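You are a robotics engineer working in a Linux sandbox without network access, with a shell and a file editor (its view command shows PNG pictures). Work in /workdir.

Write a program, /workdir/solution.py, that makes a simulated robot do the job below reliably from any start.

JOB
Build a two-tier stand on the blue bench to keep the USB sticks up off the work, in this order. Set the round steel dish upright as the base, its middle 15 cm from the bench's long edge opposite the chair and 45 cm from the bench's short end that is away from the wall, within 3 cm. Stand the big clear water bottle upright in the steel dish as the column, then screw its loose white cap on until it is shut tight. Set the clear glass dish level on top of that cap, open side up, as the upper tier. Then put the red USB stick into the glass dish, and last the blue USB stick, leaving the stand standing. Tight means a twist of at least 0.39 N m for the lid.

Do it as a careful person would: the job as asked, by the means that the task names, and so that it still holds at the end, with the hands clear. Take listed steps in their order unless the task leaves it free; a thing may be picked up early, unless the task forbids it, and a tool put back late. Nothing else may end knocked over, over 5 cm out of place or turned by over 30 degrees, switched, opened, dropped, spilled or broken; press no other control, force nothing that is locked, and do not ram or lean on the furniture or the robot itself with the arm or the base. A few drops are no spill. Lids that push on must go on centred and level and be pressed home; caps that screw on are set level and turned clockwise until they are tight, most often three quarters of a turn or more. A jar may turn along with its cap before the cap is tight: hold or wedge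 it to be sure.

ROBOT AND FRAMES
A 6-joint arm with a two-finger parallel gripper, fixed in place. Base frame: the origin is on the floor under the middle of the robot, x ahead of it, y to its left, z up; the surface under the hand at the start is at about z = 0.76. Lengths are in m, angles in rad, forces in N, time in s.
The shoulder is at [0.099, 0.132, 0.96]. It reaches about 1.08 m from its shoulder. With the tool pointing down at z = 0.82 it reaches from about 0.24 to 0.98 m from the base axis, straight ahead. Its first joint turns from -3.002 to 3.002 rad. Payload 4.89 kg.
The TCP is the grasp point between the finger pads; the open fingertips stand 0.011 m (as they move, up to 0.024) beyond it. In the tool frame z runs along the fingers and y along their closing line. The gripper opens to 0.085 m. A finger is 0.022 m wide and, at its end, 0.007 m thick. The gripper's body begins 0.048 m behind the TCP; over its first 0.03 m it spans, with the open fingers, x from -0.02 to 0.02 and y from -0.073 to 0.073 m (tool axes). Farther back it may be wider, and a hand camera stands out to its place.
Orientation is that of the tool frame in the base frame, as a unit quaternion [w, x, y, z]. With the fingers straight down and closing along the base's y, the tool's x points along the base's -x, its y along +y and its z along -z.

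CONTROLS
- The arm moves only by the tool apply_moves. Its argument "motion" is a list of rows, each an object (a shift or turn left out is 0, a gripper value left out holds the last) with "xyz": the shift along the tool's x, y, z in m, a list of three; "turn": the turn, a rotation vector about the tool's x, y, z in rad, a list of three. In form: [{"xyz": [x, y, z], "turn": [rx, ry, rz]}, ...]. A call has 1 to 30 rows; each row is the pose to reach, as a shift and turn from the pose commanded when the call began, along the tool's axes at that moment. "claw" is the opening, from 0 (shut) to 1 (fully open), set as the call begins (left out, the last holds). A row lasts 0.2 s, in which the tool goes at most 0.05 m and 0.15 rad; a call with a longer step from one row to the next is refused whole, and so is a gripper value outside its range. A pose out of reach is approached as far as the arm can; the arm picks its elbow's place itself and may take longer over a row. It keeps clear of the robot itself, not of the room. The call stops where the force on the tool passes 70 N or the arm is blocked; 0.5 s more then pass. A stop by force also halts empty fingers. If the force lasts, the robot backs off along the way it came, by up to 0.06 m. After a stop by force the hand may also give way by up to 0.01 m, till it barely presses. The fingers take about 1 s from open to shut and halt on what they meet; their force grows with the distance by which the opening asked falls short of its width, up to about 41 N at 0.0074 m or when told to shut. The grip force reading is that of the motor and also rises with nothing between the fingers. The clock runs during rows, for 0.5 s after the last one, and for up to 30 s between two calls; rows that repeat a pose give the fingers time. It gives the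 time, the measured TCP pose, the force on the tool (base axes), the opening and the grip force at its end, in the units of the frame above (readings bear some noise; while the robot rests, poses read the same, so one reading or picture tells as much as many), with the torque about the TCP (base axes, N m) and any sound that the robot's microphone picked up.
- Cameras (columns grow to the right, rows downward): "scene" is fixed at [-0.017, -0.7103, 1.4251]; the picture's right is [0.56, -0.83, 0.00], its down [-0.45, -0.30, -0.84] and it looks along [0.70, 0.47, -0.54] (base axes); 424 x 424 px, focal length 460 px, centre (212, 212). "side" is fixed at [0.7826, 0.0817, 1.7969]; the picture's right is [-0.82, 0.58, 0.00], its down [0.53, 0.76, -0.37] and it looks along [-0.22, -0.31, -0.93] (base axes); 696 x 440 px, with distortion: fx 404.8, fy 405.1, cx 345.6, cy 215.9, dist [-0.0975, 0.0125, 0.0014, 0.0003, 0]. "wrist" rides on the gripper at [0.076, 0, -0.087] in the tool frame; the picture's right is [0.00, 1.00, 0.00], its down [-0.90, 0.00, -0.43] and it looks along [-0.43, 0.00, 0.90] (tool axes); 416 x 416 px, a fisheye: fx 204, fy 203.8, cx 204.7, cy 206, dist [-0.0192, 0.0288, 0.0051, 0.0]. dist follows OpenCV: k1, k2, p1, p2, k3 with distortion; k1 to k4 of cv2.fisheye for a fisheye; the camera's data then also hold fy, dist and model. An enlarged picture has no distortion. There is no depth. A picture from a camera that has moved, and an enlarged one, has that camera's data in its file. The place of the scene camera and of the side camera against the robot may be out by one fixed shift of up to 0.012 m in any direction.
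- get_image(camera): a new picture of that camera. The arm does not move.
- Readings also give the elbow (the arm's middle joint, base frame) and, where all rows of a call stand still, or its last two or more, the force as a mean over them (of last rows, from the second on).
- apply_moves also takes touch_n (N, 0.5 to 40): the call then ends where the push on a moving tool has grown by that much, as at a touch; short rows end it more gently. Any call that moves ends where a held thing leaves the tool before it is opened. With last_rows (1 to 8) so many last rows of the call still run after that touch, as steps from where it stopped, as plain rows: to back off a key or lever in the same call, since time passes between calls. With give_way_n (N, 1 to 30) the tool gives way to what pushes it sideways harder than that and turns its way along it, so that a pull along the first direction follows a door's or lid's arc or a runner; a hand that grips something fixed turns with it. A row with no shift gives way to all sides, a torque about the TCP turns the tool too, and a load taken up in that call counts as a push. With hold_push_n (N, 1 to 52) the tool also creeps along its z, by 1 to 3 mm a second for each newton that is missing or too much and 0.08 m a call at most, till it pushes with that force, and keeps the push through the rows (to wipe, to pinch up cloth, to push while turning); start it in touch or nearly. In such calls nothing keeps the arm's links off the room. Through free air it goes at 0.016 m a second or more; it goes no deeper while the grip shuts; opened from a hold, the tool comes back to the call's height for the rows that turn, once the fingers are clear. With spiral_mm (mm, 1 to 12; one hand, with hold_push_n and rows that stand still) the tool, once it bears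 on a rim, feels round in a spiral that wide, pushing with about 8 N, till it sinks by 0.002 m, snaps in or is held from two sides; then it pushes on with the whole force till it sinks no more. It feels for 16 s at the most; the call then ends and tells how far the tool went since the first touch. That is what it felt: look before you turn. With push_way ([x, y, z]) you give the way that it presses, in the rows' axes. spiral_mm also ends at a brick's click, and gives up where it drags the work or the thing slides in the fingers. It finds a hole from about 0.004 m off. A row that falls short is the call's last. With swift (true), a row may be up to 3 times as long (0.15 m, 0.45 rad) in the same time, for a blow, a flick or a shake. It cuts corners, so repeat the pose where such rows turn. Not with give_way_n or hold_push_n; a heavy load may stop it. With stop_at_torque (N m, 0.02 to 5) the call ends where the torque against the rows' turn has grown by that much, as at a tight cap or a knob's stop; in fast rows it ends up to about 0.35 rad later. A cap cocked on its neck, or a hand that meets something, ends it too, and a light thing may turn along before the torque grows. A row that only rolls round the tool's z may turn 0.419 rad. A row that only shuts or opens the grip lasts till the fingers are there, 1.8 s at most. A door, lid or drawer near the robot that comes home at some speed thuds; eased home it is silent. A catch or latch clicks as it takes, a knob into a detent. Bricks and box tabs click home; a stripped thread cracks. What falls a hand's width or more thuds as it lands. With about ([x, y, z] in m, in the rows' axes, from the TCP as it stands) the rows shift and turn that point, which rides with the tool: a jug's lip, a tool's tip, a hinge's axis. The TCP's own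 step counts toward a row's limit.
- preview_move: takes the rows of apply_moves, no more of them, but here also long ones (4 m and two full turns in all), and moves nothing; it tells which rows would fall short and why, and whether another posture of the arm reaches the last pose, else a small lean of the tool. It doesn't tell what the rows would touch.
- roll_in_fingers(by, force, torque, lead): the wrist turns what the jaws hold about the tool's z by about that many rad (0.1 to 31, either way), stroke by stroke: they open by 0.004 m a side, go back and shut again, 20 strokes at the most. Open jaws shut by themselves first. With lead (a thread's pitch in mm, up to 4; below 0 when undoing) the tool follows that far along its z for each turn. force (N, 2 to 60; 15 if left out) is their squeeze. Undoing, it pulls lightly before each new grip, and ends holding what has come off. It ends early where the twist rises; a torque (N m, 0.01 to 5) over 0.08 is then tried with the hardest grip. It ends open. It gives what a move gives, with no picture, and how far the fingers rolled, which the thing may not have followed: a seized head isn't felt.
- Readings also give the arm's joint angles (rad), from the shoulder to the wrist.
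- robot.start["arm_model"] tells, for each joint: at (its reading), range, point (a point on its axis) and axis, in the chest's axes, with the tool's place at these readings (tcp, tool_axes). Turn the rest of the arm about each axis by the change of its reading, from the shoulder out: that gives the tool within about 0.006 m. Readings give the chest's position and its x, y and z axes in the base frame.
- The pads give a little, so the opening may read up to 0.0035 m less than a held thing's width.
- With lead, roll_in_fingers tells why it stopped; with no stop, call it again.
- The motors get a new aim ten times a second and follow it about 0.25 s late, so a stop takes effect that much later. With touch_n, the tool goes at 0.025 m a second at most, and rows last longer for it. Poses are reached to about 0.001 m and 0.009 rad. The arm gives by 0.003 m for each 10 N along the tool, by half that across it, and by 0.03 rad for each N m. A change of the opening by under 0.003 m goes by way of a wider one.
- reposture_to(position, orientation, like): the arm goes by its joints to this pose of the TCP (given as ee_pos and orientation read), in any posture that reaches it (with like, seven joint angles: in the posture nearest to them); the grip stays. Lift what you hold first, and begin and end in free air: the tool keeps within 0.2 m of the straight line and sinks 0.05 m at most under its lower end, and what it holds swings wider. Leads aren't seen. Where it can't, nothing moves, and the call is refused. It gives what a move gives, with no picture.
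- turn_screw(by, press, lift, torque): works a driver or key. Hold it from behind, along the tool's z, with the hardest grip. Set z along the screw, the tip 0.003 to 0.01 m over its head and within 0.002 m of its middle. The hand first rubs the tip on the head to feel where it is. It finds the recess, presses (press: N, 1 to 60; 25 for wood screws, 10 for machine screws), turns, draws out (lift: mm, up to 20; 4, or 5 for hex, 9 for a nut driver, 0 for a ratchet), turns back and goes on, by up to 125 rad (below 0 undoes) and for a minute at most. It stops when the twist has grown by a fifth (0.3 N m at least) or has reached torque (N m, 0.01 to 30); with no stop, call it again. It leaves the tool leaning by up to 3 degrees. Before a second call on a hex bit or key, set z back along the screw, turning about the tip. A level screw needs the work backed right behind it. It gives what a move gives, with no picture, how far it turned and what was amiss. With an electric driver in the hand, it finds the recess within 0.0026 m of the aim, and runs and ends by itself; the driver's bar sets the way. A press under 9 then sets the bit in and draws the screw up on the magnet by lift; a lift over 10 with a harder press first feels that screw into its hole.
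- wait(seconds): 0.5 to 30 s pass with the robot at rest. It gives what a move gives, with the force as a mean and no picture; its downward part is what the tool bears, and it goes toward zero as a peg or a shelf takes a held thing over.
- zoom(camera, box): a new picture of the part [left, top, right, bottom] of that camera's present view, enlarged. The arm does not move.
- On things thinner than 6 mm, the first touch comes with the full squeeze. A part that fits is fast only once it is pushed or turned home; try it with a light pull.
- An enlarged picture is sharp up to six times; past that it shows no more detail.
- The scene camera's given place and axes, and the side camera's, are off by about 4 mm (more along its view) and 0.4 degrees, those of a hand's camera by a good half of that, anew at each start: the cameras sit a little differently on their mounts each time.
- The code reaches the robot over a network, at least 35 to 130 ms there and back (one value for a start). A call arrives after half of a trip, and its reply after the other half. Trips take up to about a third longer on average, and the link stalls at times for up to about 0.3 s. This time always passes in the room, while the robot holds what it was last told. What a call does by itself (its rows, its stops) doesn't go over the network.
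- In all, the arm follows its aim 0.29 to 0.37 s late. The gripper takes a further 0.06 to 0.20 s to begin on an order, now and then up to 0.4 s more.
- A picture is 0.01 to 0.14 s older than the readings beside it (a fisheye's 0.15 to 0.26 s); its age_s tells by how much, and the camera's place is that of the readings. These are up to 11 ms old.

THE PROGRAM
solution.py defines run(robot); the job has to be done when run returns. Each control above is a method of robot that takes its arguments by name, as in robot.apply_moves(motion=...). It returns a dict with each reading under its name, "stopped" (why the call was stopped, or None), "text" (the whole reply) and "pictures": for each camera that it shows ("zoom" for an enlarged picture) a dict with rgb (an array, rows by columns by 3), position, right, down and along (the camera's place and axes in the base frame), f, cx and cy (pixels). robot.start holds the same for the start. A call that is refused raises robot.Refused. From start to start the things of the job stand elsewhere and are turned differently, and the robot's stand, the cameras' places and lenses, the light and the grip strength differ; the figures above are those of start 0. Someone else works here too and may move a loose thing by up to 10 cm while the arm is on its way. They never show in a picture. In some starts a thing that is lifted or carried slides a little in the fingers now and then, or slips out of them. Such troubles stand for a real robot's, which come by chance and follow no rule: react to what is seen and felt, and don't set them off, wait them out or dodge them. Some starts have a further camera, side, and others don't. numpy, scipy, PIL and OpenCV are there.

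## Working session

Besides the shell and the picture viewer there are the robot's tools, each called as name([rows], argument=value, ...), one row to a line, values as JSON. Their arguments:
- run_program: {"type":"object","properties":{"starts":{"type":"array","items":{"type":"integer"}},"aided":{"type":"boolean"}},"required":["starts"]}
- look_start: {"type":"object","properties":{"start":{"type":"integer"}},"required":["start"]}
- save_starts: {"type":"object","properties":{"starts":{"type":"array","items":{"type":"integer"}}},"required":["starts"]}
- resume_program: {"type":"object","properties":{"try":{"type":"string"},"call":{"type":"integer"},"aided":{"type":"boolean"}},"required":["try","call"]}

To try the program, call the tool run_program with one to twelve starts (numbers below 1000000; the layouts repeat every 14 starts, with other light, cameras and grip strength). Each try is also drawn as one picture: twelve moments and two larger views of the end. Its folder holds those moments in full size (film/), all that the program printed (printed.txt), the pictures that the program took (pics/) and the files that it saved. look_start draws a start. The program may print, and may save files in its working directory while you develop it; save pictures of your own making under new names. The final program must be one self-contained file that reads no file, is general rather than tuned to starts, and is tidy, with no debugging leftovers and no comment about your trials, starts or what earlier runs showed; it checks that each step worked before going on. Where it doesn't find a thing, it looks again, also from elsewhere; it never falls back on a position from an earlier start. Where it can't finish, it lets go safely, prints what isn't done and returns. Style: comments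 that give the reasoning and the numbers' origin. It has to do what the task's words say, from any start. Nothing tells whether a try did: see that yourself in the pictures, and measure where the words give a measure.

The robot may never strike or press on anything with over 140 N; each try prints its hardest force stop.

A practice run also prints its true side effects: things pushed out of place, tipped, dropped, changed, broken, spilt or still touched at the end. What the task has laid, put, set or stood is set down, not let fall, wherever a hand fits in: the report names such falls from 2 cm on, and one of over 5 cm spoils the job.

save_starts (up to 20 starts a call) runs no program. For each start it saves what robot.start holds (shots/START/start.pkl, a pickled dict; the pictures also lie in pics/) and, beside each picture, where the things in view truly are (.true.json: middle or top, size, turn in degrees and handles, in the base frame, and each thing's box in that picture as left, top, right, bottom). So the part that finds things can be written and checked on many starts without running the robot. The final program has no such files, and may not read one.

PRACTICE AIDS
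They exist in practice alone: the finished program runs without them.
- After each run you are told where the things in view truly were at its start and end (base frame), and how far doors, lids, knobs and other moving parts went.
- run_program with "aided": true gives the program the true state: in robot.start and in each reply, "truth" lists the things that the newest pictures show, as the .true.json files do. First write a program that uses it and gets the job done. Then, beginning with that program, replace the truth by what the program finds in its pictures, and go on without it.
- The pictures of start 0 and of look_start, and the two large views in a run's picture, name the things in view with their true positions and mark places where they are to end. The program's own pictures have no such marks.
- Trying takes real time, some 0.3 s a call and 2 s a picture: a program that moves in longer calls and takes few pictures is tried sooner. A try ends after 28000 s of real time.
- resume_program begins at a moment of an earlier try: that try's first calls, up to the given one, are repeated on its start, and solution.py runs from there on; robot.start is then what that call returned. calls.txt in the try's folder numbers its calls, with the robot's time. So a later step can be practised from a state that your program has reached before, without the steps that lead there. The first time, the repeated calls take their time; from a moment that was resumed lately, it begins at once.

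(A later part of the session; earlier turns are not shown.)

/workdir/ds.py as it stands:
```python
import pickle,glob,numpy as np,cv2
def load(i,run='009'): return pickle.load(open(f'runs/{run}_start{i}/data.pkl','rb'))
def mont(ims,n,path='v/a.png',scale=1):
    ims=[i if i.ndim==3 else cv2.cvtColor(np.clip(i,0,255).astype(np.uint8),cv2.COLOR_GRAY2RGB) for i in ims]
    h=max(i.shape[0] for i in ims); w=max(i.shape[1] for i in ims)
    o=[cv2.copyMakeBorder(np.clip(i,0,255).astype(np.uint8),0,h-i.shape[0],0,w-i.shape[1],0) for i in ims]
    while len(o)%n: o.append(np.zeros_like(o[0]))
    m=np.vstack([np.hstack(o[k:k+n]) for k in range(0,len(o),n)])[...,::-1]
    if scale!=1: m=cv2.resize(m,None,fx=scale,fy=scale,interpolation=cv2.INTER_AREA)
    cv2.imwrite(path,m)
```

```bash
cd /workdir && cat parts/60_job.py
```

```text
# ------------------------------------------------------------------------------------- the job

GOAL = (0.15, 0.45)             # from the long edge and from the short end
PRESS = 63                      # under the 70 N at which the arm stops
ORDER = (STEEL, BOTTLE, CAP, GLASS, RED, BLUE)


class Job(Planner):
    def __init__(self, robot):
        super().__init__(Arm(robot))
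        self.bench = None
        self.built = []         # the things that have their place in the stand
        self.leads = {}         # name: where the last sweep saw something like it
        self.origin = None      # where the held thing was taken from

    # Finding things

    def find_corner(self):
        """Look down ahead and to either side until the bench's edge and free end are seen."""
        pics, trouble = [], Setback("the bench's free end is not in view")
        for x, y in ((0.72, 0.1), (0.68, 0.4), (0.68, -0.4), (0.45, 0.0), (0.9, 0.0)):
            self.view(np.array([x, y, self.level]), 0.48, 0.2, yaws=[0.0])
            pics.append(self.arm.wide_picture())
            try:
                self.bench, end_seen = find_bench(pics, self.level)
                if end_seen:
                    return
            except Setback as setback:
                trouble = setback
        raise trouble

    def sweep(self):
        """Wide and enlarged pictures along the bench, as far as the arm can take things from."""
        wide, close = [], []
        yaw = np.arctan2(self.bench.axes[1, 0], self.bench.axes[0, 0])
        for along in np.arange(0.1, 2.0, 0.18):
            point = self.bench.point(0.14, along)
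            if np.linalg.norm((point - self.arm.shoulder)[:2]) < 1.1:
                close.append(self.view(point, 0.42, 0.21, yaws=[yaw]))
                wide.append(self.arm.wide_picture())
                length = along + 0.15
        return wide, close, length

    def gather_leads(self, close, length, names):
        corners = np.array([self.bench.point(i, a) for i in (-0.02, 0.33) for a in (0.0, length)])
        middle, half = corners.mean(0), np.ptp(corners, axis=0)[:2] / 2
        pics = [self.arm.placed(pic) for pic in close]
        for name in names:
            self.leads[name] = [place for _, place in spot(pics, name, middle, half, 0.0015, count=3)]

    def survey(self):
        self.things, self.clutter = {}, None
        self.arm.set_opening(FULL_OPEN)
        self.find_corner()
        wide, close, length = self.sweep()
        self.gather_leads(close, length, [BOTTLE])
        self.find(BOTTLE)
        self.calibrate()
        wide = [self.arm.placed(pic) for pic in wide]
        self.bench, end_seen = find_bench(wide, self.level)
        if not end_seen:
            raise Setback("the bench's free end is not in view")
        self.gather_leads(close, length, ORDER)
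        for name in sorted(set(ORDER) - {BOTTLE}, key=lambda n: self.leads[n][0].foot[1]):
            self.find(name)
        swept = [(name, self.leads[name][0]) for name in ORDER]
        self.clutter = Clutter(wide, self.bench, length, swept + list(self.things.items()))

    def calibrate(self):
        """The camera sits a few mm off its given place, and the cap fits its neck to half a mm.
        So the bottle's ring is viewed from all round, and the camera's error and the ring's place
        are fitted together. The ring's height also gives the bench's."""
        arm, shape = self.arm, KINDS[BOTTLE].shape
        ring = self.things[BOTTLE].foot + COLLAR * UP
        outward = np.arctan2(ring[1], ring[0] - arm.shoulder[0])
        pics = []
        for offset, yaw, lean in (((0.04, 0, 0.13), 1.3, 0), ((0, 0, 0.06), 1.3, 0), ((0.02, 0.02, 0.065), 1.3, 0.4),
                                  ((0, 0, 0.06), 0, 0), ((0, 0, 0.06), -1.8, 0), ((0.02, -0.02, 0.065), -1.8, -0.4),
                                  ((0.04, 0, 0.13), -1.8, 0)):
            R = attitude(outward + yaw, lean * heading(outward))
            arm.move(ring - R @ offset, R)
            pics.append(arm.close_picture(ring, 0.04))
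        fit = np.r_[arm.camera_error, ring]
        for half in (0.014, 0.003):
            views = [arm.placed(pic, fit[:6]) for pic in pics]
            found = [match([view], shape, fit[6:] - COLLAR * UP, half, 0.0003)[0] for view in views]
            pixels = [project(view, foot + COLLAR * UP) for view, (_, foot, _) in zip(views, found)]

            def misfit(x):
                """In units of 0.2 mm at the ring, and of the camera's stated error."""
                off = [(project(arm.placed(pic, x[:6]), x[6:]) - pixel) * np.linalg.norm(x[6:] - pic["position"])
                       / pic["f"] / 0.0002 for pic, pixel in zip(pics, pixels)]
                return np.r_[np.ravel(off), x[:3] / 0.002, x[3:6] / 0.003]

            result = least_squares(misfit, fit, x_scale=0.001)
            fit = result.x
        note("calibration", fit[:3] * 1e3, fit[6:], abs(result.fun[:-6]).max() * 0.2, [f[0] for f in found])
        if abs(result.fun[:-6]).max() > 4 or min(score for score, _, _ in found) < 0.35:
            raise Setback("the bottle did not stay put while it was measured")
        arm.camera_error, self.level = fit[:6], fit[8] - COLLAR
        self.things[BOTTLE] = Place(fit[6:] - COLLAR * UP)

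    def measure(self, name, pic, near, half, shape=None, accept=None):
        """Note the thing's place if the picture shows it within `half` of near."""
        for _, place in spot([pic], name, near, half, 0.001, count=3 if half > 0.03 else 1, shape=shape):
            score, place = refine(pic, name, place, shape)
            note("measure", name, score, place.foot, place.angle)
            # The bottle's clear foot looks like the glass dish, a tin's lid like the cap.
            mistaken = half > 0.03 and (self.clutter and self.clutter.distance(place.foot[None])[0] < 0 or name != BOTTLE
                                        and BOTTLE in self.things
                                        and np.linalg.norm((self.things[BOTTLE].foot - place.foot)[:2]) < 0.03)
            if score > (accept or KINDS[name].accept) and not mistaken:
                self.things[name] = place
                return True
        return False

    def find(self, name):
        """Look for a loose thing where it was, then at each lead, then along the bench again."""
        top = (COLLAR if name == BOTTLE else 0.0) * UP
        for swept in (False, True):
            places = [self.things[name]] if name in self.things and not swept else []
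            for place in places + self.leads.get(name, []):
                near = np.r_[place.foot[:2], self.level]
                if self.measure(name, self.view(near + top, 0.22 if name == BOTTLE else 0.33, 0.17), near, 0.125):
                    return
            if not swept:
                self.gather_leads(*self.sweep()[1:], [name])
        raise Setback(f"the {name} is nowhere to be seen")

    def inspect(self, name, half=0.008, **options):
        """Measure a thing of the stand from above, close up."""
        foot, kind = self.things[name].foot, KINDS[name]
        pic = self.view(foot + kind.height * UP, 0.17, kind.radius + 0.02 + half)
        return self.measure(name, pic, foot, half, **options)

    # Taking and setting down

    def take(self, name):
        arm, kind = self.arm, KINDS[name]
        self.find(name)
        choice = self.grasp(name)
        if choice is None:
            raise Setback(f"there is no room to take the {name}")
        held, angle, gap = choice
        note("grasp", name, held.cost, held.final, angle, gap)
        planned = self.things[name]
        p, R = held.pose(planned.foot, rot(angle * UP))
        arm.set_opening(held.opening)
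        self.travel(p + HOVER * UP, R)
        pic = arm.close_picture(planned.foot + kind.height * UP, kind.radius + 0.025)
        if not self.measure(name, pic, planned.foot, 0.006):
            raise Setback(f"the {name} is no longer where it was")
        place = self.things[name]
        angle += place.angle - planned.angle
        if np.linalg.norm(place.foot - planned.foot) > 0.005 or np.cos(place.angle - planned.angle) < 0.98:
            raise Setback(f"the {name} has been moved")
        p, R = held.pose(place.foot, rot(angle * UP))
        arm.move(p + 0.045 * UP, R)
        if arm.move(p, R, 0.025, touch=4) and arm.p[2] > p[2] + 0.003:
            raise Setback(f"a finger landed on the {name}")
        arm.set_opening(0.0)
        note("shut", name, arm.width)
        if arm.width < 0.0012 or abs(arm.width - held.width) > 0.005:
            raise Setback(f"the fingers missed the {name}")
        self.origin, self.load, arm.holding = self.things.pop(name), (name, held), True
        arm.move(arm.p + 0.015 * UP, R, 0.05)
        return held.final

    def look_in_hand(self):
        """Measure where the held thing sits in the fingers."""
        arm, (name, held) = self.arm, self.load
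        turn = arm.R @ held.R.T
        foot, kind = arm.p - turn @ held.p, KINDS[name]
        pic = arm.close_picture(foot + kind.height * turn[:, 2], kind.radius + 0.015)
        score, seen, _ = match([pic], kind.shape, foot, (0.008, 0.002), 0.0003, axes=turn)[0]
        note("in hand", name, score, turn.T @ (seen - foot) * 1e3, arm.width)
        self.load = name, replace(held, p=held.p - turn.T @ (seen - foot) * [1, 0, 0])

    def look_past_load(self, support, height, cost=0.0, **options):
        """Hold the load beside its support, with its foot at that height, and measure the support."""
        arm, (name, held) = self.arm, self.load
        foot = self.things[support].foot
        p, R = map(np.array, zip(*(held.pose(np.r_[foot[:2], height], rot(a * UP)) for a in AZIMUTHS)))
        aside = R[:, :, 0] * [1, 1, 0]
        p -= (KINDS[name].radius + KINDS[support].radius + 0.015) * aside / np.linalg.norm(aside, axis=1)[:, None]
        self.go_to_best(p, R, cost * arm.wrist(p, R)[1])
        pic = arm.close_picture(foot + KINDS[support].height * UP, KINDS[support].radius + 0.02)
        if not self.measure(support, pic, foot, 0.008, **options):
            raise Setback(f"the {support} is no longer where it was")
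        return self.things[support].foot

    def placing(self, foot, turns, cost=0.0):
        """The best pose of the tool that puts the load's foot there, in one of these rotations."""
        name, held = self.load
        p, R = map(np.array, zip(*(held.pose(f, turn) for f, turn in zip(np.broadcast_to(foot, (len(turns), 3)), turns))))
        others = {n: place for n, place in self.things.items() if n not in self.built or foot.ndim == 1 and
                  np.linalg.norm((place.foot - foot)[:2]) > 0.03}
        choice = self.choose(p, R, cost, held.opening, others, 0.04)
        if choice is None:
            raise Setback(f"there is no room to set the {name} down")
        return p[choice[0]], R[choice[0]], choice[0]

    def lower(self, p, R, slack=0.008):
        """Down until the load touches. Returns how far above the expected height that was."""
        arm = self.arm
        if not (arm.move(p + slack * UP, R, 0.025, touch=4)
                or arm.move(p - 0.012 * UP, R, 0.005, touch=2.5)):
            raise Setback("the thing found nothing to stand on")
        note("touch", (arm.p - p) * 1e3, arm.force, arm.torque)
        return arm.p[2] - p[2]

    def let_go(self, opening=None, rise=0.05):
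        arm, (name, held) = self.arm, self.load
        turn = arm.R @ held.R.T
        self.things[name] = Place(arm.p - turn @ held.p, np.arctan2(turn[1, 0], turn[0, 0]))
        self.load = None
        arm.set_opening(opening or held.opening)
        arm.move(self.raised(arm.p[None], arm.R[None], arm.p[2] + rise)[0], speed=0.06)

    def set_on_bench(self, foot):
        name = self.load[0]
        p, R, _ = self.placing(foot, [rot(a * UP) for a in AZIMUTHS])
        self.travel(p + 0.025 * UP, R)
        self.lower(p, R)
        self.let_go()
        self.things[name].foot[2] = self.level

    def set_aside(self, things):
        self.set_on_bench(self.free_place(self.load[0], self.origin.foot, things))

    def take_for_stand(self, name):
        """Where only an awkward grip is free, the thing is first moved into the open with it."""
        if not self.take(name):
            self.set_aside(self.things)
            raise Setback(f"the {name} had to be moved first")

    # The steps

    def make_room(self):
        """Move aside what lies on the stand's place, or so near that the finished stand would be
        in the hand's way."""
        goal = self.bench.point(*GOAL)
        stand = {"base": Place(goal), "column": Place(goal), "tier": Place(goal + (STEEL_FLOOR + SHUT_TOP) * UP)}
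        for name in ORDER[1:]:
            future = {**self.things, **stand}
            if np.linalg.norm(self.things[name].foot - goal) < KINDS[name].radius + (0.055 if name == BOTTLE else 0.085):
                self.take(name)
                self.set_aside(future)

    def set_base(self):
        goal = self.bench.point(*GOAL)
        self.take(STEEL)
        self.set_on_bench(goal)
        self.find(STEEL)
        if np.linalg.norm(self.things[STEEL].foot - goal) > 0.008:
            raise Setback("the steel dish is off its place")

    def stand_bottle(self):
        self.take_for_stand(BOTTLE)
        dish = self.look_past_load(STEEL, self.level + 0.04)
        self.look_in_hand()
        p, R, _ = self.placing(dish + STEEL_FLOOR * UP, [rot(a * UP) for a in AZIMUTHS])
        self.travel(p + 0.03 * UP, R)
        self.lower(p, R)
        self.let_go()
        self.things[BOTTLE].foot[2] = self.level + STEEL_FLOOR
        if not self.inspect(BOTTLE) or np.linalg.norm((self.things[BOTTLE].foot - dish)[:2]) > 0.006:
            raise Setback("the bottle is not standing in the dish")

    def screw_on_cap(self):
        arm = self.arm
        self.take_for_stand(CAP)
        mouth = self.things[BOTTLE].foot[2] + MOUTH
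        foot = self.look_past_load(BOTTLE, mouth + 0.02, cost=0.3)
        self.look_in_hand()
        held = self.load[1]
        p, R = held.pose(foot + (SHUT_TOP + 0.003 - CAP_HEIGHT) * UP, self.level_turn())
        arm.move(np.r_[p[:2], arm.p[2]], R, 0.06)
        for k in range(19):
            shift = 0.0 if k == 0 else (0.0009 if k < 7 else 0.0018) * heading(k * np.pi / (3 if k < 7 else 6))
            arm.move(p + shift + 0.013 * UP, R, 0.025)
            if self.lower(p + shift, R, slack=0.013) < 0.003:
                break
        else:
            raise Setback("the cap would not go onto the neck")
        seated = arm.p[2]
        arm.holding = False
        note("seated after", k)
        room = ROLL_LIMIT + 0.15 - arm.wrist(arm.p[None], arm.R[None])[1][0]
        motion = [{"turn": [0, 0, a]} for a in np.linspace(0, room, 30)]
        stopped = arm.rows(motion, hold_push_n=20, stop_at_torque=0.13, about=[held.p[0], 0, 0])
        note("screwed", stopped, room, arm.wrist(arm.p[None], arm.R[None])[1][0], (seated - arm.p[2]) * 1e3, arm.force, arm.torque)
        self.unload()
        self.let_go(rise=0.03)
        self.things[CAP].foot[2] = foot[2] + SHUT_TOP - CAP_HEIGHT

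    def level_turn(self):
        turn = self.arm.R @ self.load[1].R.T
        return rot(np.arctan2(turn[1, 0], turn[0, 0]) * UP)

    def bear(self, push, turn=0.0):
        """One step toward that downward push, turning clockwise, and giving way to side forces.
        Measured: the arm springs by 1 mm for 2.2 N along the tool and for about 9 N across it."""
        force = self.arm.R.T @ self.arm.force
        shift = np.r_[force[:2] / 9000, np.clip((push + force[2]) / 2200, -0.015, 0.008)]
        self.arm.rows([{"xyz": (k * shift).tolist(), "turn": [0, 0, k * turn]} for k in (0.25, 0.5, 0.75, 1.0)])

    def unload(self):
        for _ in range(8):
            if self.arm.force[2] > 2.5:
                self.bear(0.0)

    def tighten_cap(self):
        arm = self.arm
        if not self.inspect(CAP):
            raise Setback("the cap is not on the bottle")
        top = self.things[CAP].foot + CAP_HEIGHT * UP
        R = np.array([attitude(a, (0, 0)) for a in AZIMUTHS])
        p = np.tile(top + fingertip(0.018) * UP, (len(R), 1))
        arm.set_opening(0.018)
        self.go_to_best(p + 0.02 * UP, R, abs(arm.wrist(p, R)[1] + 1.0))
        self.lower(p[0], arm.aim[1])
        twists = [0.0, 0.0]
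        for k in range(16):
            self.bear(PRESS, 0.15 * (arm.force[2] > PRESS - 8))
            twists.append(arm.torque[2])
            note("twist", arm.p, arm.force, arm.torque, arm.width)
            if np.mean(twists[-3:]) > 0.46 or arm.p[2] < p[0, 2] - 0.004:
                break
        self.unload()
        arm.move(arm.p + 0.02 * UP, speed=0.04)
        if np.sort(twists)[-3:].mean() < 0.44:
            raise Setback("the cap is not tight")

    def set_tier(self):
        if not self.inspect(CAP):
            raise Setback("the cap is not on the bottle")
        self.things[BOTTLE].foot[:2] = self.things[STEEL].foot[:2] = self.things[CAP].foot[:2]
        self.take_for_stand(GLASS)
        top = self.look_past_load(CAP, self.things[CAP].foot[2] + CAP_HEIGHT + 0.025) + CAP_HEIGHT * UP
        self.look_in_hand()
        p, R, _ = self.placing(top, [rot(a * UP) for a in AZIMUTHS])
        self.travel(p + 0.02 * UP, R)
        self.lower(p, R)
        self.let_go()
        self.things[GLASS].foot[2] = top[2]
        if not self.inspect(GLASS, shape=GLASS_RIMS, accept=0.3):
            raise Setback("the glass dish is not on the cap")

    def put_in_stick(self, name):
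        arm = self.arm
        self.take_for_stand(name)
        dish = self.look_past_load(GLASS, self.things[GLASS].foot[2] + GLASS_RIM + 0.025, shape=GLASS_RIMS, accept=0.3)
        self.look_in_hand()
        if name == RED:
            angles, lift = AZIMUTHS, 0.002
        else:
            angles, lift = self.things[RED].angle + np.pi / 2 + np.array([0, 0.2, -0.2, np.pi, np.pi + 0.2, np.pi - 0.2]), 0.004
        pitch = 0.44
        turns = np.array([rot(a * UP) @ rot([0, pitch, 0]) for a in angles])
        tip = np.array([STICK_HALF, 0, 0.002])
        feet = np.array([dish + (GLASS_FLOOR + lift) * UP + 0.0258 * heading(a) - turn @ tip for a, turn in zip(angles, turns)])
        p, R, _ = self.placing(feet, turns)
        self.travel(p + 0.04 * UP, R)
        arm.move(p, R, 0.02, touch=2)
        note("stick", (arm.p - p) * 1e3, arm.force)
        self.let_go(opening=0.025)
        self.things[name].foot = dish + (GLASS_FLOOR + (name == BLUE) * STICK_HEIGHT) * UP
        self.inspect(name)

    def recover(self):
        arm = self.arm
        if self.load and not arm.holding:
            name, held = self.load
            self.things[name] = Place(np.r_[arm.p[:2], self.level])
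            self.load = None
        if self.load:
            self.set_aside(self.things)
        else:
            arm.set_opening(max(arm.opening, 0.04))
            arm.move(self.raised(arm.p[None], arm.R[None], arm.p[2] + 0.05)[0], speed=0.06)

    def run(self):
        steps = [("survey", self.survey, None), ("room", self.make_room, None), ("base", self.set_base, STEEL),
                 ("bottle", self.stand_bottle, BOTTLE), ("cap", self.screw_on_cap, CAP), ("tighten", self.tighten_cap, None),
                 ("tier", self.set_tier, GLASS), ("red", lambda: self.put_in_stick(RED), RED),
                 ("blue", lambda: self.put_in_stick(BLUE), BLUE)]
        for what, step, name in steps:
            for attempt in range(4):
                try:
                    note("STEP", what)
                    step()
                    break
                except Setback as setback:
                    print(f"{what}: {setback}")
                    self.recover()
            else:
                print("not done:", what)
                return
            if name:
                self.built.append(name)
        print("done")


def run(robot):
    Job(robot).run()
```

```bash
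cd /workdir && cat lg.py ev.py && ls runs | tail -30 && ls runs/015_start3
```

```text
import pickle,sys,numpy as np,cv2
from ds import mont
from scipy.spatial.transform import Rotation
np.set_printoptions(linewidth=200,precision=4,suppress=True)
def L(run): return pickle.load(open(f'runs/{run}/log.pkl','rb'))
def pic(e): return list(e['pictures'].values())[0]
def RR(e):
    w,x,y,z=e['orientation']; return Rotation.from_quat([x,y,z,w]).as_matrix()
def tru(e,name):
    return [t for t in e.get('truth',[]) if t['name']==name and (name!='lid' or abs(t['size'][0]-.032)<.002 and t['size'][2]<.018)]
def line(k,e,names=()):
    kw={a:b for a,b in e['kw'].items() if a!='motion'}
    s=f"{k+1} {e['call'][:5]} {len(e['kw'].get('motion',[]))} {kw} t{e.get('t')} p{e.get('ee_pos')} F{e.get('force')} M{e.get('ft_torque')} w{e.get('width')} {(e.get('stopped') or '')[:50]}"
    for n in names:
        for t in tru(e,n): s+=f" |{n[:3]} {t['centre']} {t['yaw']} {t['tilt']}"
    return s.replace(', ',',')
if __name__=='__main__':
    D=L(sys.argv[1])['log']
    if sys.argv[2]=='pics':
        ims=[]
        for k in map(int,sys.argv[3:]):
            while not D[k-1].get('pictures'): k-=1
            im=pic(D[k-1])['rgb'].copy(); cv2.putText(im,str(k),(5,20),0,.6,(255,255,0),2); ims.append(im)
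        mont(ims,4)
    else:
        N={'L':'lid','B':'distilled water bottle','S':'steel parts dish','G':'glass dish','U':'usb stick'}
        for k in range(int(sys.argv[2])-1,int(sys.argv[3])): print(line(k,D[k],[N[c] for c in (sys.argv[4] if len(sys.argv)>4 else '')]))
from lg import *
import glob
N=['steel parts dish','distilled water bottle','lid','glass dish','usb stick']
def events(run):
    D=L(run)['log']; last={}; prev=None; out=[]; hand={}
    for k,e in enumerate(D):
        if 'ee_pos' not in e: continue
        p=np.array(e['ee_pos']); R=RR(e); held=e['grip_force']>5
        for n in N:
            ts=tru(e,n)
            for t in ts:
                c=np.array(t['centre']); key=n
                if n=='usb stick':
                    known=[q for q in last if q.startswith('usb')]
                    if len(ts)==2: key='usb%d'%ts.index(t)
                    else: key=min(known,key=lambda q:np.linalg.norm(last[q][0]-c)) if known else 'usb?'
                    if key=='usb?' or (len(ts)==1 and len(known)<2): continue
                rel=R.T@(c-p); near=np.linalg.norm(rel[:2])<.045 and rel[2]<(.11 if 'bottle' in n else .045) and rel[2]>-.02
                if held and near:
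                    if key in hand and (np.linalg.norm(rel-hand[key][0])>.0018): out.append(f"{k+1} slide {key[:6]} {((rel-hand[key][0])*1e3).round(1)} tilt {hand[key][1]}->{t['tilt']} z{c[2]}")
                    elif key in hand and abs(t['tilt']-hand[key][1])>2 and 'usb' not in key: out.append(f"{k+1} tilt {key[:6]} {hand[key][1]}->{t['tilt']}")
                    hand[key]=(rel,t['tilt'])
                else:
                    was=hand.pop(key,None)
                    if key in last and np.linalg.norm(c-last[key][0])>(.006 if was is None else .008) or (was is not None and t['tilt']>5):
                        out.append(f"{k+1} {'released' if was is not None else 'MOVED'} {key[:6]} {last[key][0]}->{c} tilt {t['tilt']} yaw {last[key][2]}->{t['yaw']} hand {p.round(2)} d {np.linalg.norm(p-last[key][0]):.2f} since {last[key][1]} {(e.get('stopped') or '')[:45]}")
                last[key]=(c,k+1,t['yaw'])
    return out
if __name__=='__main__':
    for r in sorted(glob.glob(f'runs/{sys.argv[1]}_start*'),key=lambda r:int(r.split('start')[1])):
        print(r[5:]); [print('  ',x) for x in events(r[5:])]
002_start0
003_start0
004_start0
005_start0
006_start0
007_start0
008_start0
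009_start0
009_start1
009_start10
009_start11
009_start2
009_start3
009_start4
009_start5
009_start6
009_start7
009_start8
009_start9
010_start0
011_start0
012_start0
013_start0
014_start0
015_start1
015_start2
015_start3
015_start4
015_start5
015_start6
calls.txt
film
film.png
log.pkl
notes.txt
pics
printed.txt
solution.py
```

```bash
cd /workdir && for s in 3 4 5; do echo == $s; sed -n '/STEP cap/,/STEP tier/p' runs/015_start$s/notes.txt; done
```

```text
== 3
[139] STEP cap
[143] measure white cap 1.02 [0.7704,0.17,0.7603] 0.
[143] grasp white cap 0. True 0. 0.1
[147] measure white cap 0.9201 [0.7698,0.17,0.7603] 0.
[150] shut white cap 0.0318
[155] measure water bottle 0.598 [0.8077,-0.0987,0.7643] 0.
[157] in hand white cap 0.7069 [0.0091,-0.1504,-0.] 0.0318
[161] touch [0.1832,-0.0253,-0.6082] [0.3,-1.,-0.8] [0.01,0.01,0.]
[161] seated after 0.
[162] screwed True 5.6217 1.9816 2.7 [-0.1,0.3,2.1] [-0.05,0.02,-0.07]
[164] STEP tighten
[168] measure white cap 0.7876 [0.8085,-0.0996,0.9398] 0.
[173] touch [-0.3818,-0.5428,0.0494] [0.5,0.5,1.2] [-0.01,-0.02,0.01]
[174] twist [0.8083,-0.1003,0.9794] [-1.,0.1,13.9] [0.04,0.06,-0.06] 0.0185
[175] twist [0.8077,-0.0995,0.9785] [-5.2,1.4,29.9] [0.15,0.14,0.02] 0.0185
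[176] twist [0.8077,-0.0995,0.978] [-4.4,1.3,41.3] [0.05,0.13,0.01] 0.0206
[177] twist [0.8077,-0.0994,0.9775] [-8.1,1.3,55.6] [0.13,0.13,0.01] 0.0208
[178] twist [0.8073,-0.0983,0.9774] [-3.9,3.6,62.1] [0.06,0.13,0.11] 0.0215
[179] twist [0.8086,-0.0981,0.9772] [-0.8,3.3,60.4] [-0.08,0.14,0.29] 0.0213
[180] twist [0.809,-0.0986,0.9768] [-0.1,1.,61.2] [-0.06,0.2,0.36] 0.0219
[181] twist [0.8091,-0.099,0.9764] [-0.2,0.4,62.6] [-0.08,0.23,0.29] 0.0231
[182] twist [0.8088,-0.0999,0.9753] [0.4,1.2,60.9] [0.02,0.25,0.] 0.0246
[186] PRINT tighten: the cap is not tight
[188] STEP tighten
[191] measure white cap 0.8586 [0.8119,-0.1009,0.9398] 0.
[196] touch [0.4664,-0.5135,-0.1506] [-0.2,0.1,0.6] [0.01,-0.02,0.]
[197] twist [0.8126,-0.1014,0.9792] [-1.5,0.3,14.2] [0.,0.07,0.01] 0.0178
[198] twist [0.8128,-0.1015,0.9791] [-2.8,0.7,26.4] [0.02,0.2,0.03] 0.0183
[199] twist [0.8125,-0.1016,0.9788] [-2.4,1.4,42.] [0.06,0.21,0.01] 0.0194
[200] twist [0.8125,-0.1015,0.9786] [-3.2,1.9,56.4] [0.03,0.22,0.] 0.0194
[201] twist [0.8134,-0.1012,0.9782] [-2.2,1.8,62.1] [0.01,0.25,0.36] 0.02
[202] twist [0.8134,-0.1015,0.9781] [0.4,2.5,61.8] [-0.01,0.22,0.48] 0.02
[203] twist [0.8136,-0.1014,0.978] [-1.3,0.9,63.5] [-0.25,0.28,0.54] 0.02
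[204] twist [0.8142,-0.1016,0.9782] [0.6,-0.5,61.] [-0.34,0.19,0.41] 0.02
[209] STEP tier
== 4
[161] STEP cap
[164] measure white cap 1.0032 [0.7702,0.1703,0.76] 0.
[164] grasp white cap 0. True 6.0214 0.0694
[168] measure white cap 0.8741 [0.7697,0.1703,0.76] 0.
[171] shut white cap 0.0312
[175] measure water bottle 0.4996 [0.8057,-0.097,0.764] 0.
[175] PRINT cap: the water bottle is no longer where it was
[178] touch [-0.6225,0.2504,-2.5718] [1.,-0.9,-0.5] [-0.01,-0.01,-0.01]
[180] STEP cap
[183] measure white cap 0.9176 [0.7657,0.1746,0.76] 0.
[183] grasp white cap 0. True 0. 0.0566
[186] measure white cap 0.8724 [0.7653,0.1751,0.76] 0.
[189] shut white cap 0.0312
[193] measure water bottle 0.5521 [0.8053,-0.0971,0.764] 0.
[195] in hand white cap 0.6726 [0.2545,0.0326,0.] 0.0312
[199] touch [0.4162,-0.0429,-0.2718] [-0.6,0.6,0.2] [-0.02,0.03,0.03]
[199] seated after 0.
[200] screwed True 5.6171 1.9616 2.7 [0.3,0.,1.2] [-0.08,-0.02,-0.06]
[202] STEP tighten
[206] measure white cap 0.7863 [0.8063,-0.0997,0.9395] 0.
[211] touch [0.2755,0.4585,0.2858] [-0.2,-0.1,0.9] [-0.03,0.02,0.01]
[212] twist [0.8071,-0.0996,0.9792] [-1.9,0.7,14.2] [0.,0.08,0.03] 0.0183
[213] twist [0.807,-0.0996,0.9791] [-1.2,1.4,27.1] [0.08,0.12,-0.02] 0.0185
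[214] twist [0.8062,-0.0991,0.9738] [-3.2,1.7,34.5] [0.07,0.14,-0.03] 0.0372
[219] PRINT tighten: the cap is not tight
[221] STEP tighten
[224] measure white cap 0.749 [0.8067,-0.0992,0.9395] 0.
[229] touch [0.9984,0.2865,0.1858] [0.3,0.1,0.5] [-0.05,-0.01,0.]
[230] twist [0.8077,-0.0988,0.9792] [-0.4,0.1,14.4] [0.01,0.03,-0.01] 0.0179
[231] twist [0.8081,-0.0992,0.9792] [-2.,1.,27.9] [0.08,0.18,0.] 0.0179
[232] twist [0.8076,-0.0988,0.9789] [-2.7,0.2,41.3] [0.03,0.18,0.01] 0.0192
[233] twist [0.8079,-0.0993,0.9787] [-4.1,2.6,56.7] [0.1,0.28,-0.01] 0.0196
[234] twist [0.8078,-0.099,0.9787] [-2.1,1.,59.6] [0.02,0.31,0.25] 0.0192
[235] twist [0.8082,-0.0994,0.9785] [-2.8,0.9,63.1] [-0.07,0.36,0.41] 0.0192
[236] twist [0.8083,-0.0993,0.9785] [0.,-0.9,62.3] [-0.09,0.3,0.44] 0.0192
[237] twist [0.8085,-0.1002,0.9784] [-0.1,0.4,63.9] [-0.08,0.37,0.46] 0.0192
[238] twist [0.8087,-0.1002,0.9784] [-1.3,0.6,62.6] [-0.05,0.32,0.43] 0.0192
[239] twist [0.8086,-0.1003,0.9784] [0.2,-0.1,63.1] [-0.02,0.35,0.5] 0.0192
[244] STEP tier
== 5
[164] STEP cap
[168] measure white cap 1.0177 [0.7701,0.1203,0.7599] 0.
[168] grasp white cap 0. True 5.7596 0.0791
[173] measure white cap 0.845 [0.7692,0.1206,0.7599] 0.
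[177] shut white cap 0.0317
[181] measure water bottle 0.6421 [0.8067,-0.1483,0.7639] 0.
[183] in hand white cap 0.6373 [-1.6607,-0.8722,0.] 0.0317
[188] touch [-0.4384,1.0517,9.8053] [-0.6,-0.4,-0.2] [-0.02,-0.02,-0.02]
[191] touch [-0.9884,0.1722,9.8053] [-0.8,0.1,0.4] [0.03,-0.02,0.]
[194] touch [-0.1884,-0.5278,9.7053] [0.,0.2,-0.6] [0.,0.03,-0.02]
[197] touch [-0.5384,-0.4483,9.7053] [-0.7,-0.6,-0.3] [0.01,-0.03,0.01]
[200] touch [1.3116,1.7311,0.4053] [0.3,0.1,0.2] [0.02,0.01,-0.06]
[200] seated after 4.
[201] screwed True 5.678 1.9676 3.1 [-0.3,0.4,1.2] [0.02,-0.04,-0.04]
[203] STEP tighten
[208] measure white cap 0.752 [0.8069,-0.1498,0.9394] 0.
[214] touch [-0.1465,-0.2274,0.1629] [0.2,0.5,0.1] [-0.01,0.,0.]
[215] twist [0.8068,-0.1496,0.9791] [0.,-0.3,12.7] [-0.04,0.03,0.] 0.0184
[216] twist [0.8063,-0.1484,0.9792] [-3.8,0.9,28.2] [0.12,0.22,0.12] 0.0114
[217] twist [0.8069,-0.1484,0.9783] [-6.,2.5,43.9] [0.06,0.36,-0.03] 0.0173
[218] twist [0.807,-0.1487,0.9773] [-5.7,4.1,53.8] [0.07,0.3,0.] 0.0229
[219] twist [0.8065,-0.1485,0.9777] [-5.,3.8,61.8] [0.01,0.33,0.] 0.0204
[220] twist [0.8063,-0.1484,0.9777] [-1.3,3.3,62.7] [-0.03,0.28,0.33] 0.0204
[221] twist [0.8068,-0.1487,0.9773] [-2.5,3.1,60.5] [0.01,0.27,0.32] 0.0204
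[222] twist [0.8069,-0.149,0.9768] [-2.7,0.4,63.6] [0.,0.3,0.31] 0.0217
[223] twist [0.8065,-0.1491,0.9764] [0.2,-1.6,60.7] [-0.05,0.29,0.3] 0.0225
[224] twist [0.8065,-0.1493,0.9759] [-2.1,-1.1,63.2] [0.02,0.31,0.16] 0.0225
[225] twist [0.8062,-0.1497,0.9744] [-0.7,-1.,62.7] [0.1,0.31,0.18] 0.0244
[232] PRINT tighten: the cap is not tight
[234] STEP tighten
[238] measure white cap 0.8266 [0.8084,-0.1506,0.9394] 0.
[245] touch [1.5408,0.7755,0.1629] [0.4,0.1,0.4] [0.02,0.02,0.01]
[246] twist [0.8096,-0.1499,0.9791] [0.8,-0.3,15.4] [0.05,0.04,-0.01] 0.0184
[247] twist [0.8096,-0.1498,0.9788] [0.2,0.6,28.1] [0.07,0.07,0.01] 0.019
[248] twist [0.8095,-0.1492,0.9781] [-4.3,3.3,42.3] [0.17,0.18,-0.01] 0.019
[249] twist [0.8096,-0.1487,0.9777] [-5.,2.9,54.7] [0.09,0.35,-0.01] 0.0195
[250] twist [0.8095,-0.1482,0.9776] [-3.8,4.7,60.3] [0.05,0.27,-0.03] 0.02
[251] twist [0.8101,-0.1488,0.9777] [0.6,2.9,62.1] [-0.06,0.11,0.36] 0.0204
[252] twist [0.8111,-0.1494,0.9773] [0.4,2.2,64.9] [-0.07,0.23,0.43] 0.0208
[253] twist [0.8113,-0.1495,0.977] [-0.4,-1.,59.5] [-0.13,0.21,0.38] 0.0212
[254] twist [0.8111,-0.1499,0.9764] [-1.1,-0.8,63.1] [-0.07,0.33,0.36] 0.0224
[255] twist [0.8107,-0.1503,0.9766] [-0.2,-2.1,62.] [0.,0.26,0.04] 0.0188
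[256] twist [0.8107,-0.1505,0.974] [0.7,-1.4,59.5] [0.02,0.21,0.1] 0.0267
[263] PRINT tighten: the cap is not tight
[265] STEP tighten
[268] measure white cap 0.8159 [0.8105,-0.1519,0.9394] 0.
[275] touch [0.0685,1.1737,0.1629] [-0.7,-0.3,0.8] [-0.01,0.04,0.01]
[276] twist [0.8102,-0.1504,0.9791] [1.2,-0.7,15.2] [-0.02,0.05,0.08] 0.018
[277] twist [0.8101,-0.1511,0.9788] [-0.5,1.7,29.6] [0.06,0.11,0.02] 0.0185
[278] twist [0.8104,-0.1514,0.9786] [-2.7,2.9,44.3] [0.12,0.27,-0.03] 0.0193
[279] twist [0.8104,-0.151,0.9784] [-4.9,4.6,58.] [0.18,0.33,-0.02] 0.0199
[280] twist [0.811,-0.1501,0.9785] [-1.8,3.7,62.2] [0.06,0.24,0.46] 0.0198
[281] twist [0.8112,-0.1502,0.9785] [0.2,2.6,62.2] [0.04,0.21,0.45] 0.0197
[282] twist [0.8112,-0.1506,0.9784] [-0.1,2.7,61.1] [-0.03,0.27,0.46] 0.0197
[283] twist [0.8118,-0.1513,0.9783] [-0.1,-0.2,61.1] [-0.21,0.3,0.42] 0.0197
[284] twist [0.812,-0.1527,0.9783] [2.3,-0.3,64.3] [-0.25,0.32,0.46] 0.0197
[285] twist [0.8118,-0.1531,0.9783] [0.8,-2.9,62.8] [-0.38,0.49,0.4] 0.0198
[286] twist [0.8118,-0.1546,0.9781] [-0.5,-4.1,62.2] [-0.27,0.54,0.45] 0.02
[287] twist [0.8118,-0.1548,0.9782] [-4.3,-4.9,65.3] [-0.19,0.65,0.26] 0.0197
[288] twist [0.8105,-0.1548,0.978] [-3.3,-5.4,63.4] [0.,0.6,0.41] 0.0197
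[289] twist [0.8104,-0.1538,0.9782] [-5.2,-1.4,60.9] [0.21,0.42,0.38] 0.0197
[290] twist [0.8104,-0.1536,0.9781] [-4.4,2.2,63.4] [0.46,0.19,0.38] 0.0199
[291] twist [0.8103,-0.1538,0.9779] [-6.2,2.8,63.9] [0.45,0.11,0.5] 0.0203
[295] STEP tier
```

```bash
cd /workdir && python lg.py 015_start3 160 210 LBS | cut -c1-330
```

```text
160 apply 1 {'touch_n': 4} t244.3 p[0.8076,-0.0989,0.9819] F[-0.3,-0.7,-0.2] M[-0.01,0.03,0.0] w0.0318  |lid [0.808,-0.099,0.964] -135.0 0 |dis [0.808,-0.099,0.858] -176.0 0 |ste [0.809,-0.099,0.768] -165.0 0
161 apply 24 {'touch_n': 2.5} t247.9 p[0.8079,-0.0987,0.9684] F[0.3,-1.0,-0.8] M[0.01,0.01,0.0] w0.0318 stopped in row 15: the force on the tool changed b |lid [0.808,-0.099,0.95] -135.0 0 |dis [0.808,-0.099,0.858] -176.0 0 |ste [0.809,-0.099,0.768] -165.0 0
162 apply 30 {'hold_push_n': 20,'stop_at_torque': 0.13,'about': [np.float64(-9.06618554140207e-06),0,0]} t253.8 p[0.8086,-0.0992,0.9657] F[-0.1,0.3,2.1] M[-0.05,0.02,-0.07] w0.0318 stopped in row 26: the torque grew by the amount a |lid [0.809,-0.099,0.948] -42.0 0 |dis [0.809,-0.099,0.858] 163.0 0 |ste [0.809,-0.099,0.768] -165
163 apply 1 {'claw': 0.5882352941176471} t255.2 p[0.8086,-0.0992,0.9657] F[0.0,0.4,-0.4] M[0.01,0.02,-0.01] w0.0503  |lid [0.809,-0.099,0.948] -42.0 0 |dis [0.809,-0.099,0.858] 164.0 0 |ste [0.809,-0.099,0.768] -165.0 0
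164 apply 7 {} t257.2 p[0.8094,-0.0995,0.995] F[0.2,0.8,-0.3] M[0.0,-0.01,0.01] w0.0503  |lid [0.809,-0.099,0.948] -42.0 0 |dis [0.809,-0.099,0.858] 164.0 0 |ste [0.809,-0.099,0.768] -165.0 0
165 apply 1 {} t258.3 p[0.8092,-0.0995,1.0048] F[0.3,0.6,-0.3] M[0.0,-0.03,-0.02] w0.0503  |lid [0.809,-0.099,0.948] -42.0 0 |dis [0.809,-0.099,0.858] 164.0 0 |ste [0.809,-0.099,0.768] -165.0 0
166 apply 6 {} t260.2 p[0.7706,-0.1659,1.0376] F[0.2,0.6,-0.1] M[0.0,0.04,-0.01] w0.0503  |lid [0.809,-0.099,0.948] -42.0 0 |dis [0.809,-0.099,0.858] 164.0 0 |ste [0.809,-0.099,0.768] -165.0 0
167 apply 1 {} t261.1 p[0.7708,-0.1656,1.0375] F[0.5,-0.1,-1.2] M[-0.01,-0.02,0.01] w0.0503  |lid [0.809,-0.099,0.948] -42.0 0 |dis [0.809,-0.099,0.858] 164.0 0 |ste [0.809,-0.099,0.768] -165.0 0
168 zoom 0 {'camera': 'wrist','box': [153,56,259,162]} tNone pNone FNone MNone wNone  |lid [0.809,-0.099,0.948] -42.0 0 |dis [0.809,-0.099,0.858] 164.0 0 |ste [0.809,-0.099,0.768] -165.0 0
169 apply 1 {'claw': 0.2117647058823529} t262.8 p[0.7708,-0.1655,1.0384] F[1.0,-0.2,0.1] M[0.02,0.03,0.0] w0.0185  |lid [0.809,-0.099,0.948] -42.0 0 |dis [0.809,-0.099,0.858] 164.0 0 |ste [0.809,-0.099,0.768] -165.0 0
170 apply 27 {} t268.9 p[0.8091,-0.0995,1.0107] F[-0.4,-0.4,-0.4] M[-0.02,-0.01,0.02] w0.0185  |lid [0.809,-0.099,0.948] -42.0 0 |dis [0.809,-0.099,0.858] 164.0 0 |ste [0.809,-0.099,0.768] -165.0 0
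171 apply 1 {} t269.8 p[0.8091,-0.0999,1.0005] F[-0.3,0.8,-0.1] M[-0.01,-0.02,0.02] w0.0185  |lid [0.809,-0.099,0.948] -42.0 0 |dis [0.809,-0.099,0.858] 164.0 0 |ste [0.809,-0.099,0.768] -165.0 0
172 apply 3 {'touch_n': 4} t271.1 p[0.8088,-0.0994,0.9882] F[0.8,-0.3,-0.2] M[0.01,-0.02,0.03] w0.0185  |lid [0.809,-0.099,0.948] -42.0 0 |dis [0.809,-0.099,0.858] 164.0 0 |ste [0.809,-0.099,0.768] -165.0 0
173 apply 21 {'touch_n': 2.5} t274.1 p[0.8081,-0.1001,0.9798] F[0.5,0.5,1.2] M[-0.01,-0.02,0.01] w0.0185 stopped in row 12: the force on the tool changed b |lid [0.809,-0.099,0.948] -42.0 0 |dis [0.809,-0.099,0.858] 164.0 0 |ste [0.809,-0.099,0.768] -165.0 0
174 apply 4 {} t275.6 p[0.8083,-0.1003,0.9794] F[-1.0,0.1,13.9] M[0.04,0.06,-0.06] w0.0185  |lid [0.809,-0.1,0.947] -42.0 0 |dis [0.809,-0.1,0.858] 164.0 0 |ste [0.809,-0.099,0.768] -165.0 0
175 apply 4 {} t278.4 p[0.8077,-0.0995,0.9785] F[-5.2,1.4,29.9] M[0.15,0.14,0.02] w0.0185  |lid [0.811,-0.102,0.948] -42.0 1 |dis [0.81,-0.1,0.858] 163.0 1 |ste [0.809,-0.099,0.768] -165.0 0
176 apply 4 {} t280.5 p[0.8077,-0.0995,0.978] F[-4.4,1.3,41.3] M[0.05,0.13,0.01] w0.0206  |lid [0.811,-0.102,0.948] -42.0 1 |dis [0.81,-0.101,0.858] 163.0 1 |ste [0.809,-0.099,0.768] -165.0 0
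177 apply 4 {} t282.7 p[0.8077,-0.0994,0.9775] F[-8.1,1.3,55.6] M[0.13,0.13,0.01] w0.0208  |lid [0.811,-0.102,0.947] -42.0 1 |dis [0.81,-0.101,0.858] 163.0 1 |ste [0.81,-0.099,0.768] -165.0 0
178 apply 4 {} t284.8 p[0.8073,-0.0983,0.9774] F[-3.9,3.6,62.1] M[0.06,0.13,0.11] w0.0215  |lid [0.811,-0.101,0.947] -49.0 1 |dis [0.81,-0.1,0.858] 161.0 1 |ste [0.81,-0.099,0.768] -166.0 0
179 apply 4 {} t286.3 p[0.8086,-0.0981,0.9772] F[-0.8,3.3,60.4] M[-0.08,0.14,0.29] w0.0213  |lid [0.811,-0.101,0.947] -56.0 0 |dis [0.812,-0.101,0.858] 156.0 0 |ste [0.81,-0.099,0.768] -166.0 0
180 apply 4 {} t287.8 p[0.809,-0.0986,0.9768] F[-0.1,1.0,61.2] M[-0.06,0.2,0.36] w0.0219  |lid [0.812,-0.101,0.947] -59.0 0 |dis [0.812,-0.101,0.858] 155.0 0 |ste [0.81,-0.099,0.768] -166.0 0
181 apply 4 {} t289.3 p[0.8091,-0.099,0.9764] F[-0.2,0.4,62.6] M[-0.08,0.23,0.29] w0.0231  |lid [0.812,-0.101,0.947] -60.0 0 |dis [0.812,-0.101,0.858] 154.0 0 |ste [0.81,-0.099,0.768] -166.0 0
182 apply 4 {} t291.5 p[0.8088,-0.0999,0.9753] F[0.4,1.2,60.9] M[0.02,0.25,0.0] w0.0246  |lid [0.811,-0.101,0.947] -60.0 0 |dis [0.812,-0.101,0.858] 153.0 0 |ste [0.81,-0.099,0.768] -167.0 0
183 apply 4 {} t293.8 p[0.8089,-0.0992,0.9766] F[0.3,-1.3,36.4] M[-0.05,0.13,-0.03] w0.0203  |lid [0.811,-0.101,0.947] -60.0 0 |dis [0.812,-0.101,0.858] 153.0 0 |ste [0.81,-0.099,0.768] -167.0 0
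184 apply 4 {} t295.9 p[0.8072,-0.0987,0.9775] F[1.2,-1.2,8.5] M[-0.02,0.02,0.02] w0.0191  |lid [0.81,-0.1,0.948] -60.0 1 |dis [0.811,-0.1,0.858] 153.0 1 |ste [0.81,-0.099,0.768] -167.0 0
185 apply 4 {} t298.4 p[0.8073,-0.0989,0.9796] F[0.8,-0.2,1.4] M[0.01,-0.01,0.0] w0.0176 stopped in row 4: the held thing left the tool; th |lid [0.812,-0.101,0.947] -60.0 0 |dis [0.812,-0.101,0.858] 153.0 0 |ste [0.81,-0.099,0.768] -167.0 0
186 apply 7 {} t300.5 p[0.8073,-0.0987,0.999] F[-0.8,0.1,0.0] M[0.0,-0.03,-0.06] w0.0176  |lid [0.812,-0.101,0.947] -60.0 0 |dis [0.812,-0.101,0.858] 153.0 0 |ste [0.81,-0.099,0.768] -167.0 0
187 apply 1 {'claw': 0.47058823529411764} t301.8 p[0.8073,-0.0987,0.999] F[-0.8,0.0,-0.2] M[-0.01,-0.03,-0.02] w0.0398  |lid [0.812,-0.101,0.947] -60.0 0 |dis [0.812,-0.101,0.858] 153.0 0 |ste [0.81,-0.099,0.768] -167.0 0
188 apply 9 {} t304.3 p[0.8073,-0.0985,1.0483] F[0.1,-0.2,0.0] M[0.0,-0.04,0.01] w0.0398  |lid [0.812,-0.101,0.947] -60.0 0 |dis [0.812,-0.101,0.858] 153.0 0 |ste [0.81,-0.099,0.768] -167.0 0
189 apply 6 {} t306.4 p[0.8843,-0.1001,1.0386] F[-1.0,-0.7,-0.8] M[0.0,0.01,0.0] w0.0398  |lid [0.812,-0.101,0.947] -60.0 0 |dis [0.812,-0.101,0.858] 153.0 0 |ste [0.81,-0.099,0.768] -167.0 0
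190 apply 1 {} t307.2 p[0.8844,-0.1,1.0387] F[-0.2,-0.4,-0.5] M[0.01,-0.03,0.0] w0.0398  |lid [0.812,-0.101,0.947] -60.0 0 |dis [0.812,-0.101,0.858] 153.0 0 |ste [0.81,-0.099,0.768] -167.0 0
191 zoom 0 {'camera': 'wrist','box': [155,58,259,162]} tNone pNone FNone MNone wNone  |lid [0.812,-0.101,0.947] -60.0 0 |dis [0.812,-0.101,0.858] 153.0 0 |ste [0.81,-0.099,0.768] -167.0 0
192 apply 1 {'claw': 0.2117647058823529} t308.7 p[0.8844,-0.1,1.0387] F[-0.7,1.7,0.2] M[-0.01,-0.03,-0.01] w0.0178  |lid [0.812,-0.101,0.947] -60.0 0 |dis [0.812,-0.101,0.858] 153.0 0 |ste [0.81,-0.099,0.768] -167.0 0
193 apply 11 {} t311.6 p[0.8119,-0.1003,1.0097] F[0.5,-0.1,-0.2] M[0.02,0.0,0.01] w0.0178  |lid [0.812,-0.101,0.947] -60.0 0 |dis [0.812,-0.101,0.858] 153.0 0 |ste [0.81,-0.099,0.768] -167.0 0
194 apply 1 {} t312.5 p[0.8119,-0.1003,1.0001] F[0.1,-0.8,0.0] M[0.04,-0.02,0.0] w0.0178  |lid [0.812,-0.101,0.947] -60.0 0 |dis [0.812,-0.101,0.858] 153.0 0 |ste [0.81,-0.099,0.768] -167.0 0
195 apply 3 {'touch_n': 4} t313.8 p[0.8119,-0.1001,0.988] F[-0.7,0.1,0.5] M[0.01,0.02,0.02] w0.0178  |lid [0.812,-0.101,0.947] -60.0 0 |dis [0.812,-0.101,0.858] 153.0 0 |ste [0.81,-0.099,0.768] -167.0 0
196 apply 21 {'touch_n': 2.5} t316.7 p[0.8124,-0.1014,0.9796] F[-0.2,0.1,0.6] M[0.01,-0.02,0.0] w0.0178 stopped in row 12: the force on the tool changed b |lid [0.812,-0.101,0.947] -60.0 0 |dis [0.812,-0.101,0.858] 153.0 0 |ste [0.81,-0.099,0.768] -167.0 0
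197 apply 4 {} t318.2 p[0.8126,-0.1014,0.9792] F[-1.5,0.3,14.2] M[0.0,0.07,0.01] w0.0178  |lid [0.812,-0.101,0.947] -60.0 0 |dis [0.812,-0.101,0.858] 153.0 0 |ste [0.81,-0.099,0.768] -167.0 0
198 apply 4 {} t319.7 p[0.8128,-0.1015,0.9791] F[-2.8,0.7,26.4] M[0.02,0.2,0.03] w0.0183  |lid [0.812,-0.101,0.947] -60.0 0 |dis [0.812,-0.101,0.858] 153.0 0 |ste [0.81,-0.099,0.768] -167.0 0
199 apply 4 {} t321.2 p[0.8125,-0.1016,0.9788] F[-2.4,1.4,42.0] M[0.06,0.21,0.01] w0.0194  |lid [0.812,-0.101,0.947] -60.0 0 |dis [0.812,-0.101,0.858] 153.0 0 |ste [0.81,-0.099,0.768] -167.0 0
200 apply 4 {} t323.3 p[0.8125,-0.1015,0.9786] F[-3.2,1.9,56.4] M[0.03,0.22,0.0] w0.0194  |lid [0.812,-0.101,0.947] -60.0 0 |dis [0.812,-0.101,0.858] 153.0 0 |ste [0.81,-0.099,0.768] -167.0 0
201 apply 4 {} t324.8 p[0.8134,-0.1012,0.9782] F[-2.2,1.8,62.1] M[0.01,0.25,0.36] w0.02  |lid [0.814,-0.101,0.947] -67.0 0 |dis [0.813,-0.101,0.858] 147.0 0 |ste [0.81,-0.099,0.768] -167.0 0
202 apply 4 {} t326.3 p[0.8134,-0.1015,0.9781] F[0.4,2.5,61.8] M[-0.01,0.22,0.48] w0.02  |lid [0.814,-0.102,0.947] -75.0 0 |dis [0.814,-0.101,0.858] 142.0 0 |ste [0.81,-0.099,0.768] -168.0 0
203 apply 4 {} t327.9 p[0.8136,-0.1014,0.978] F[-1.3,0.9,63.5] M[-0.25,0.28,0.54] w0.02  |lid [0.814,-0.101,0.947] -78.0 0 |dis [0.814,-0.101,0.858] 141.0 0 |ste [0.81,-0.099,0.768] -168.0 0
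204 apply 4 {} t329.4 p[0.8142,-0.1016,0.9782] F[0.6,-0.5,61.0] M[-0.34,0.19,0.41] w0.02  |lid [0.814,-0.101,0.947] -80.0 1 |dis [0.814,-0.101,0.858] 140.0 0 |ste [0.81,-0.099,0.768] -169.0 0
205 apply 4 {} t330.9 p[0.8137,-0.1019,0.9787] F[2.5,-0.8,35.7] M[-0.18,0.02,0.18] w0.0183  |lid [0.813,-0.101,0.947] -80.0 0 |dis [0.813,-0.101,0.858] 139.0 0 |ste [0.81,-0.099,0.768] -169.0 0
206 apply 4 {} t332.4 p[0.813,-0.1016,0.9794] F[1.7,-1.1,9.8] M[-0.06,-0.03,0.01] w0.0172  |lid [0.812,-0.1,0.948] -80.0 1 |dis [0.813,-0.1,0.858] 138.0 1 |ste [0.81,-0.099,0.768] -169.0 0
207 apply 4 {} t333.9 p[0.8129,-0.1014,0.9797] F[1.1,-0.6,3.4] M[-0.02,-0.04,0.0] w0.0172  |lid [0.812,-0.1,0.948] -80.0 1 |dis [0.813,-0.1,0.858] 138.0 1 |ste [0.81,-0.099,0.768] -169.0 0
208 apply 4 {} t335.4 p[0.8125,-0.1008,0.9795] F[1.0,0.4,-0.1] M[-0.01,-0.02,0.0] w0.0204 stopped in row 4: the held thing left the tool; th |lid [0.813,-0.101,0.947] -80.0 0 |dis [0.813,-0.101,0.858] 138.0 0 |ste [0.81,-0.099,0.768] -169.0 0
209 apply 7 {} t337.6 p[0.8127,-0.1007,0.9995] F[-0.3,-0.1,0.2] M[0.01,0.02,0.02] w0.0185  |lid [0.813,-0.101,0.947] -80.0 0 |dis [0.813,-0.101,0.858] 138.0 0 |ste [0.81,-0.099,0.768] -169.0 0
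210 apply 1 {} t338.6 p[0.8127,-0.1005,1.0197] F[0.2,0.6,0.3] M[0.0,-0.02,-0.03] w0.0179  |lid [0.813,-0.101,0.947] -80.0 0 |dis [0.813,-0.101,0.858] 138.0 0 |ste [0.81,-0.099,0.768] -169.0 0
```

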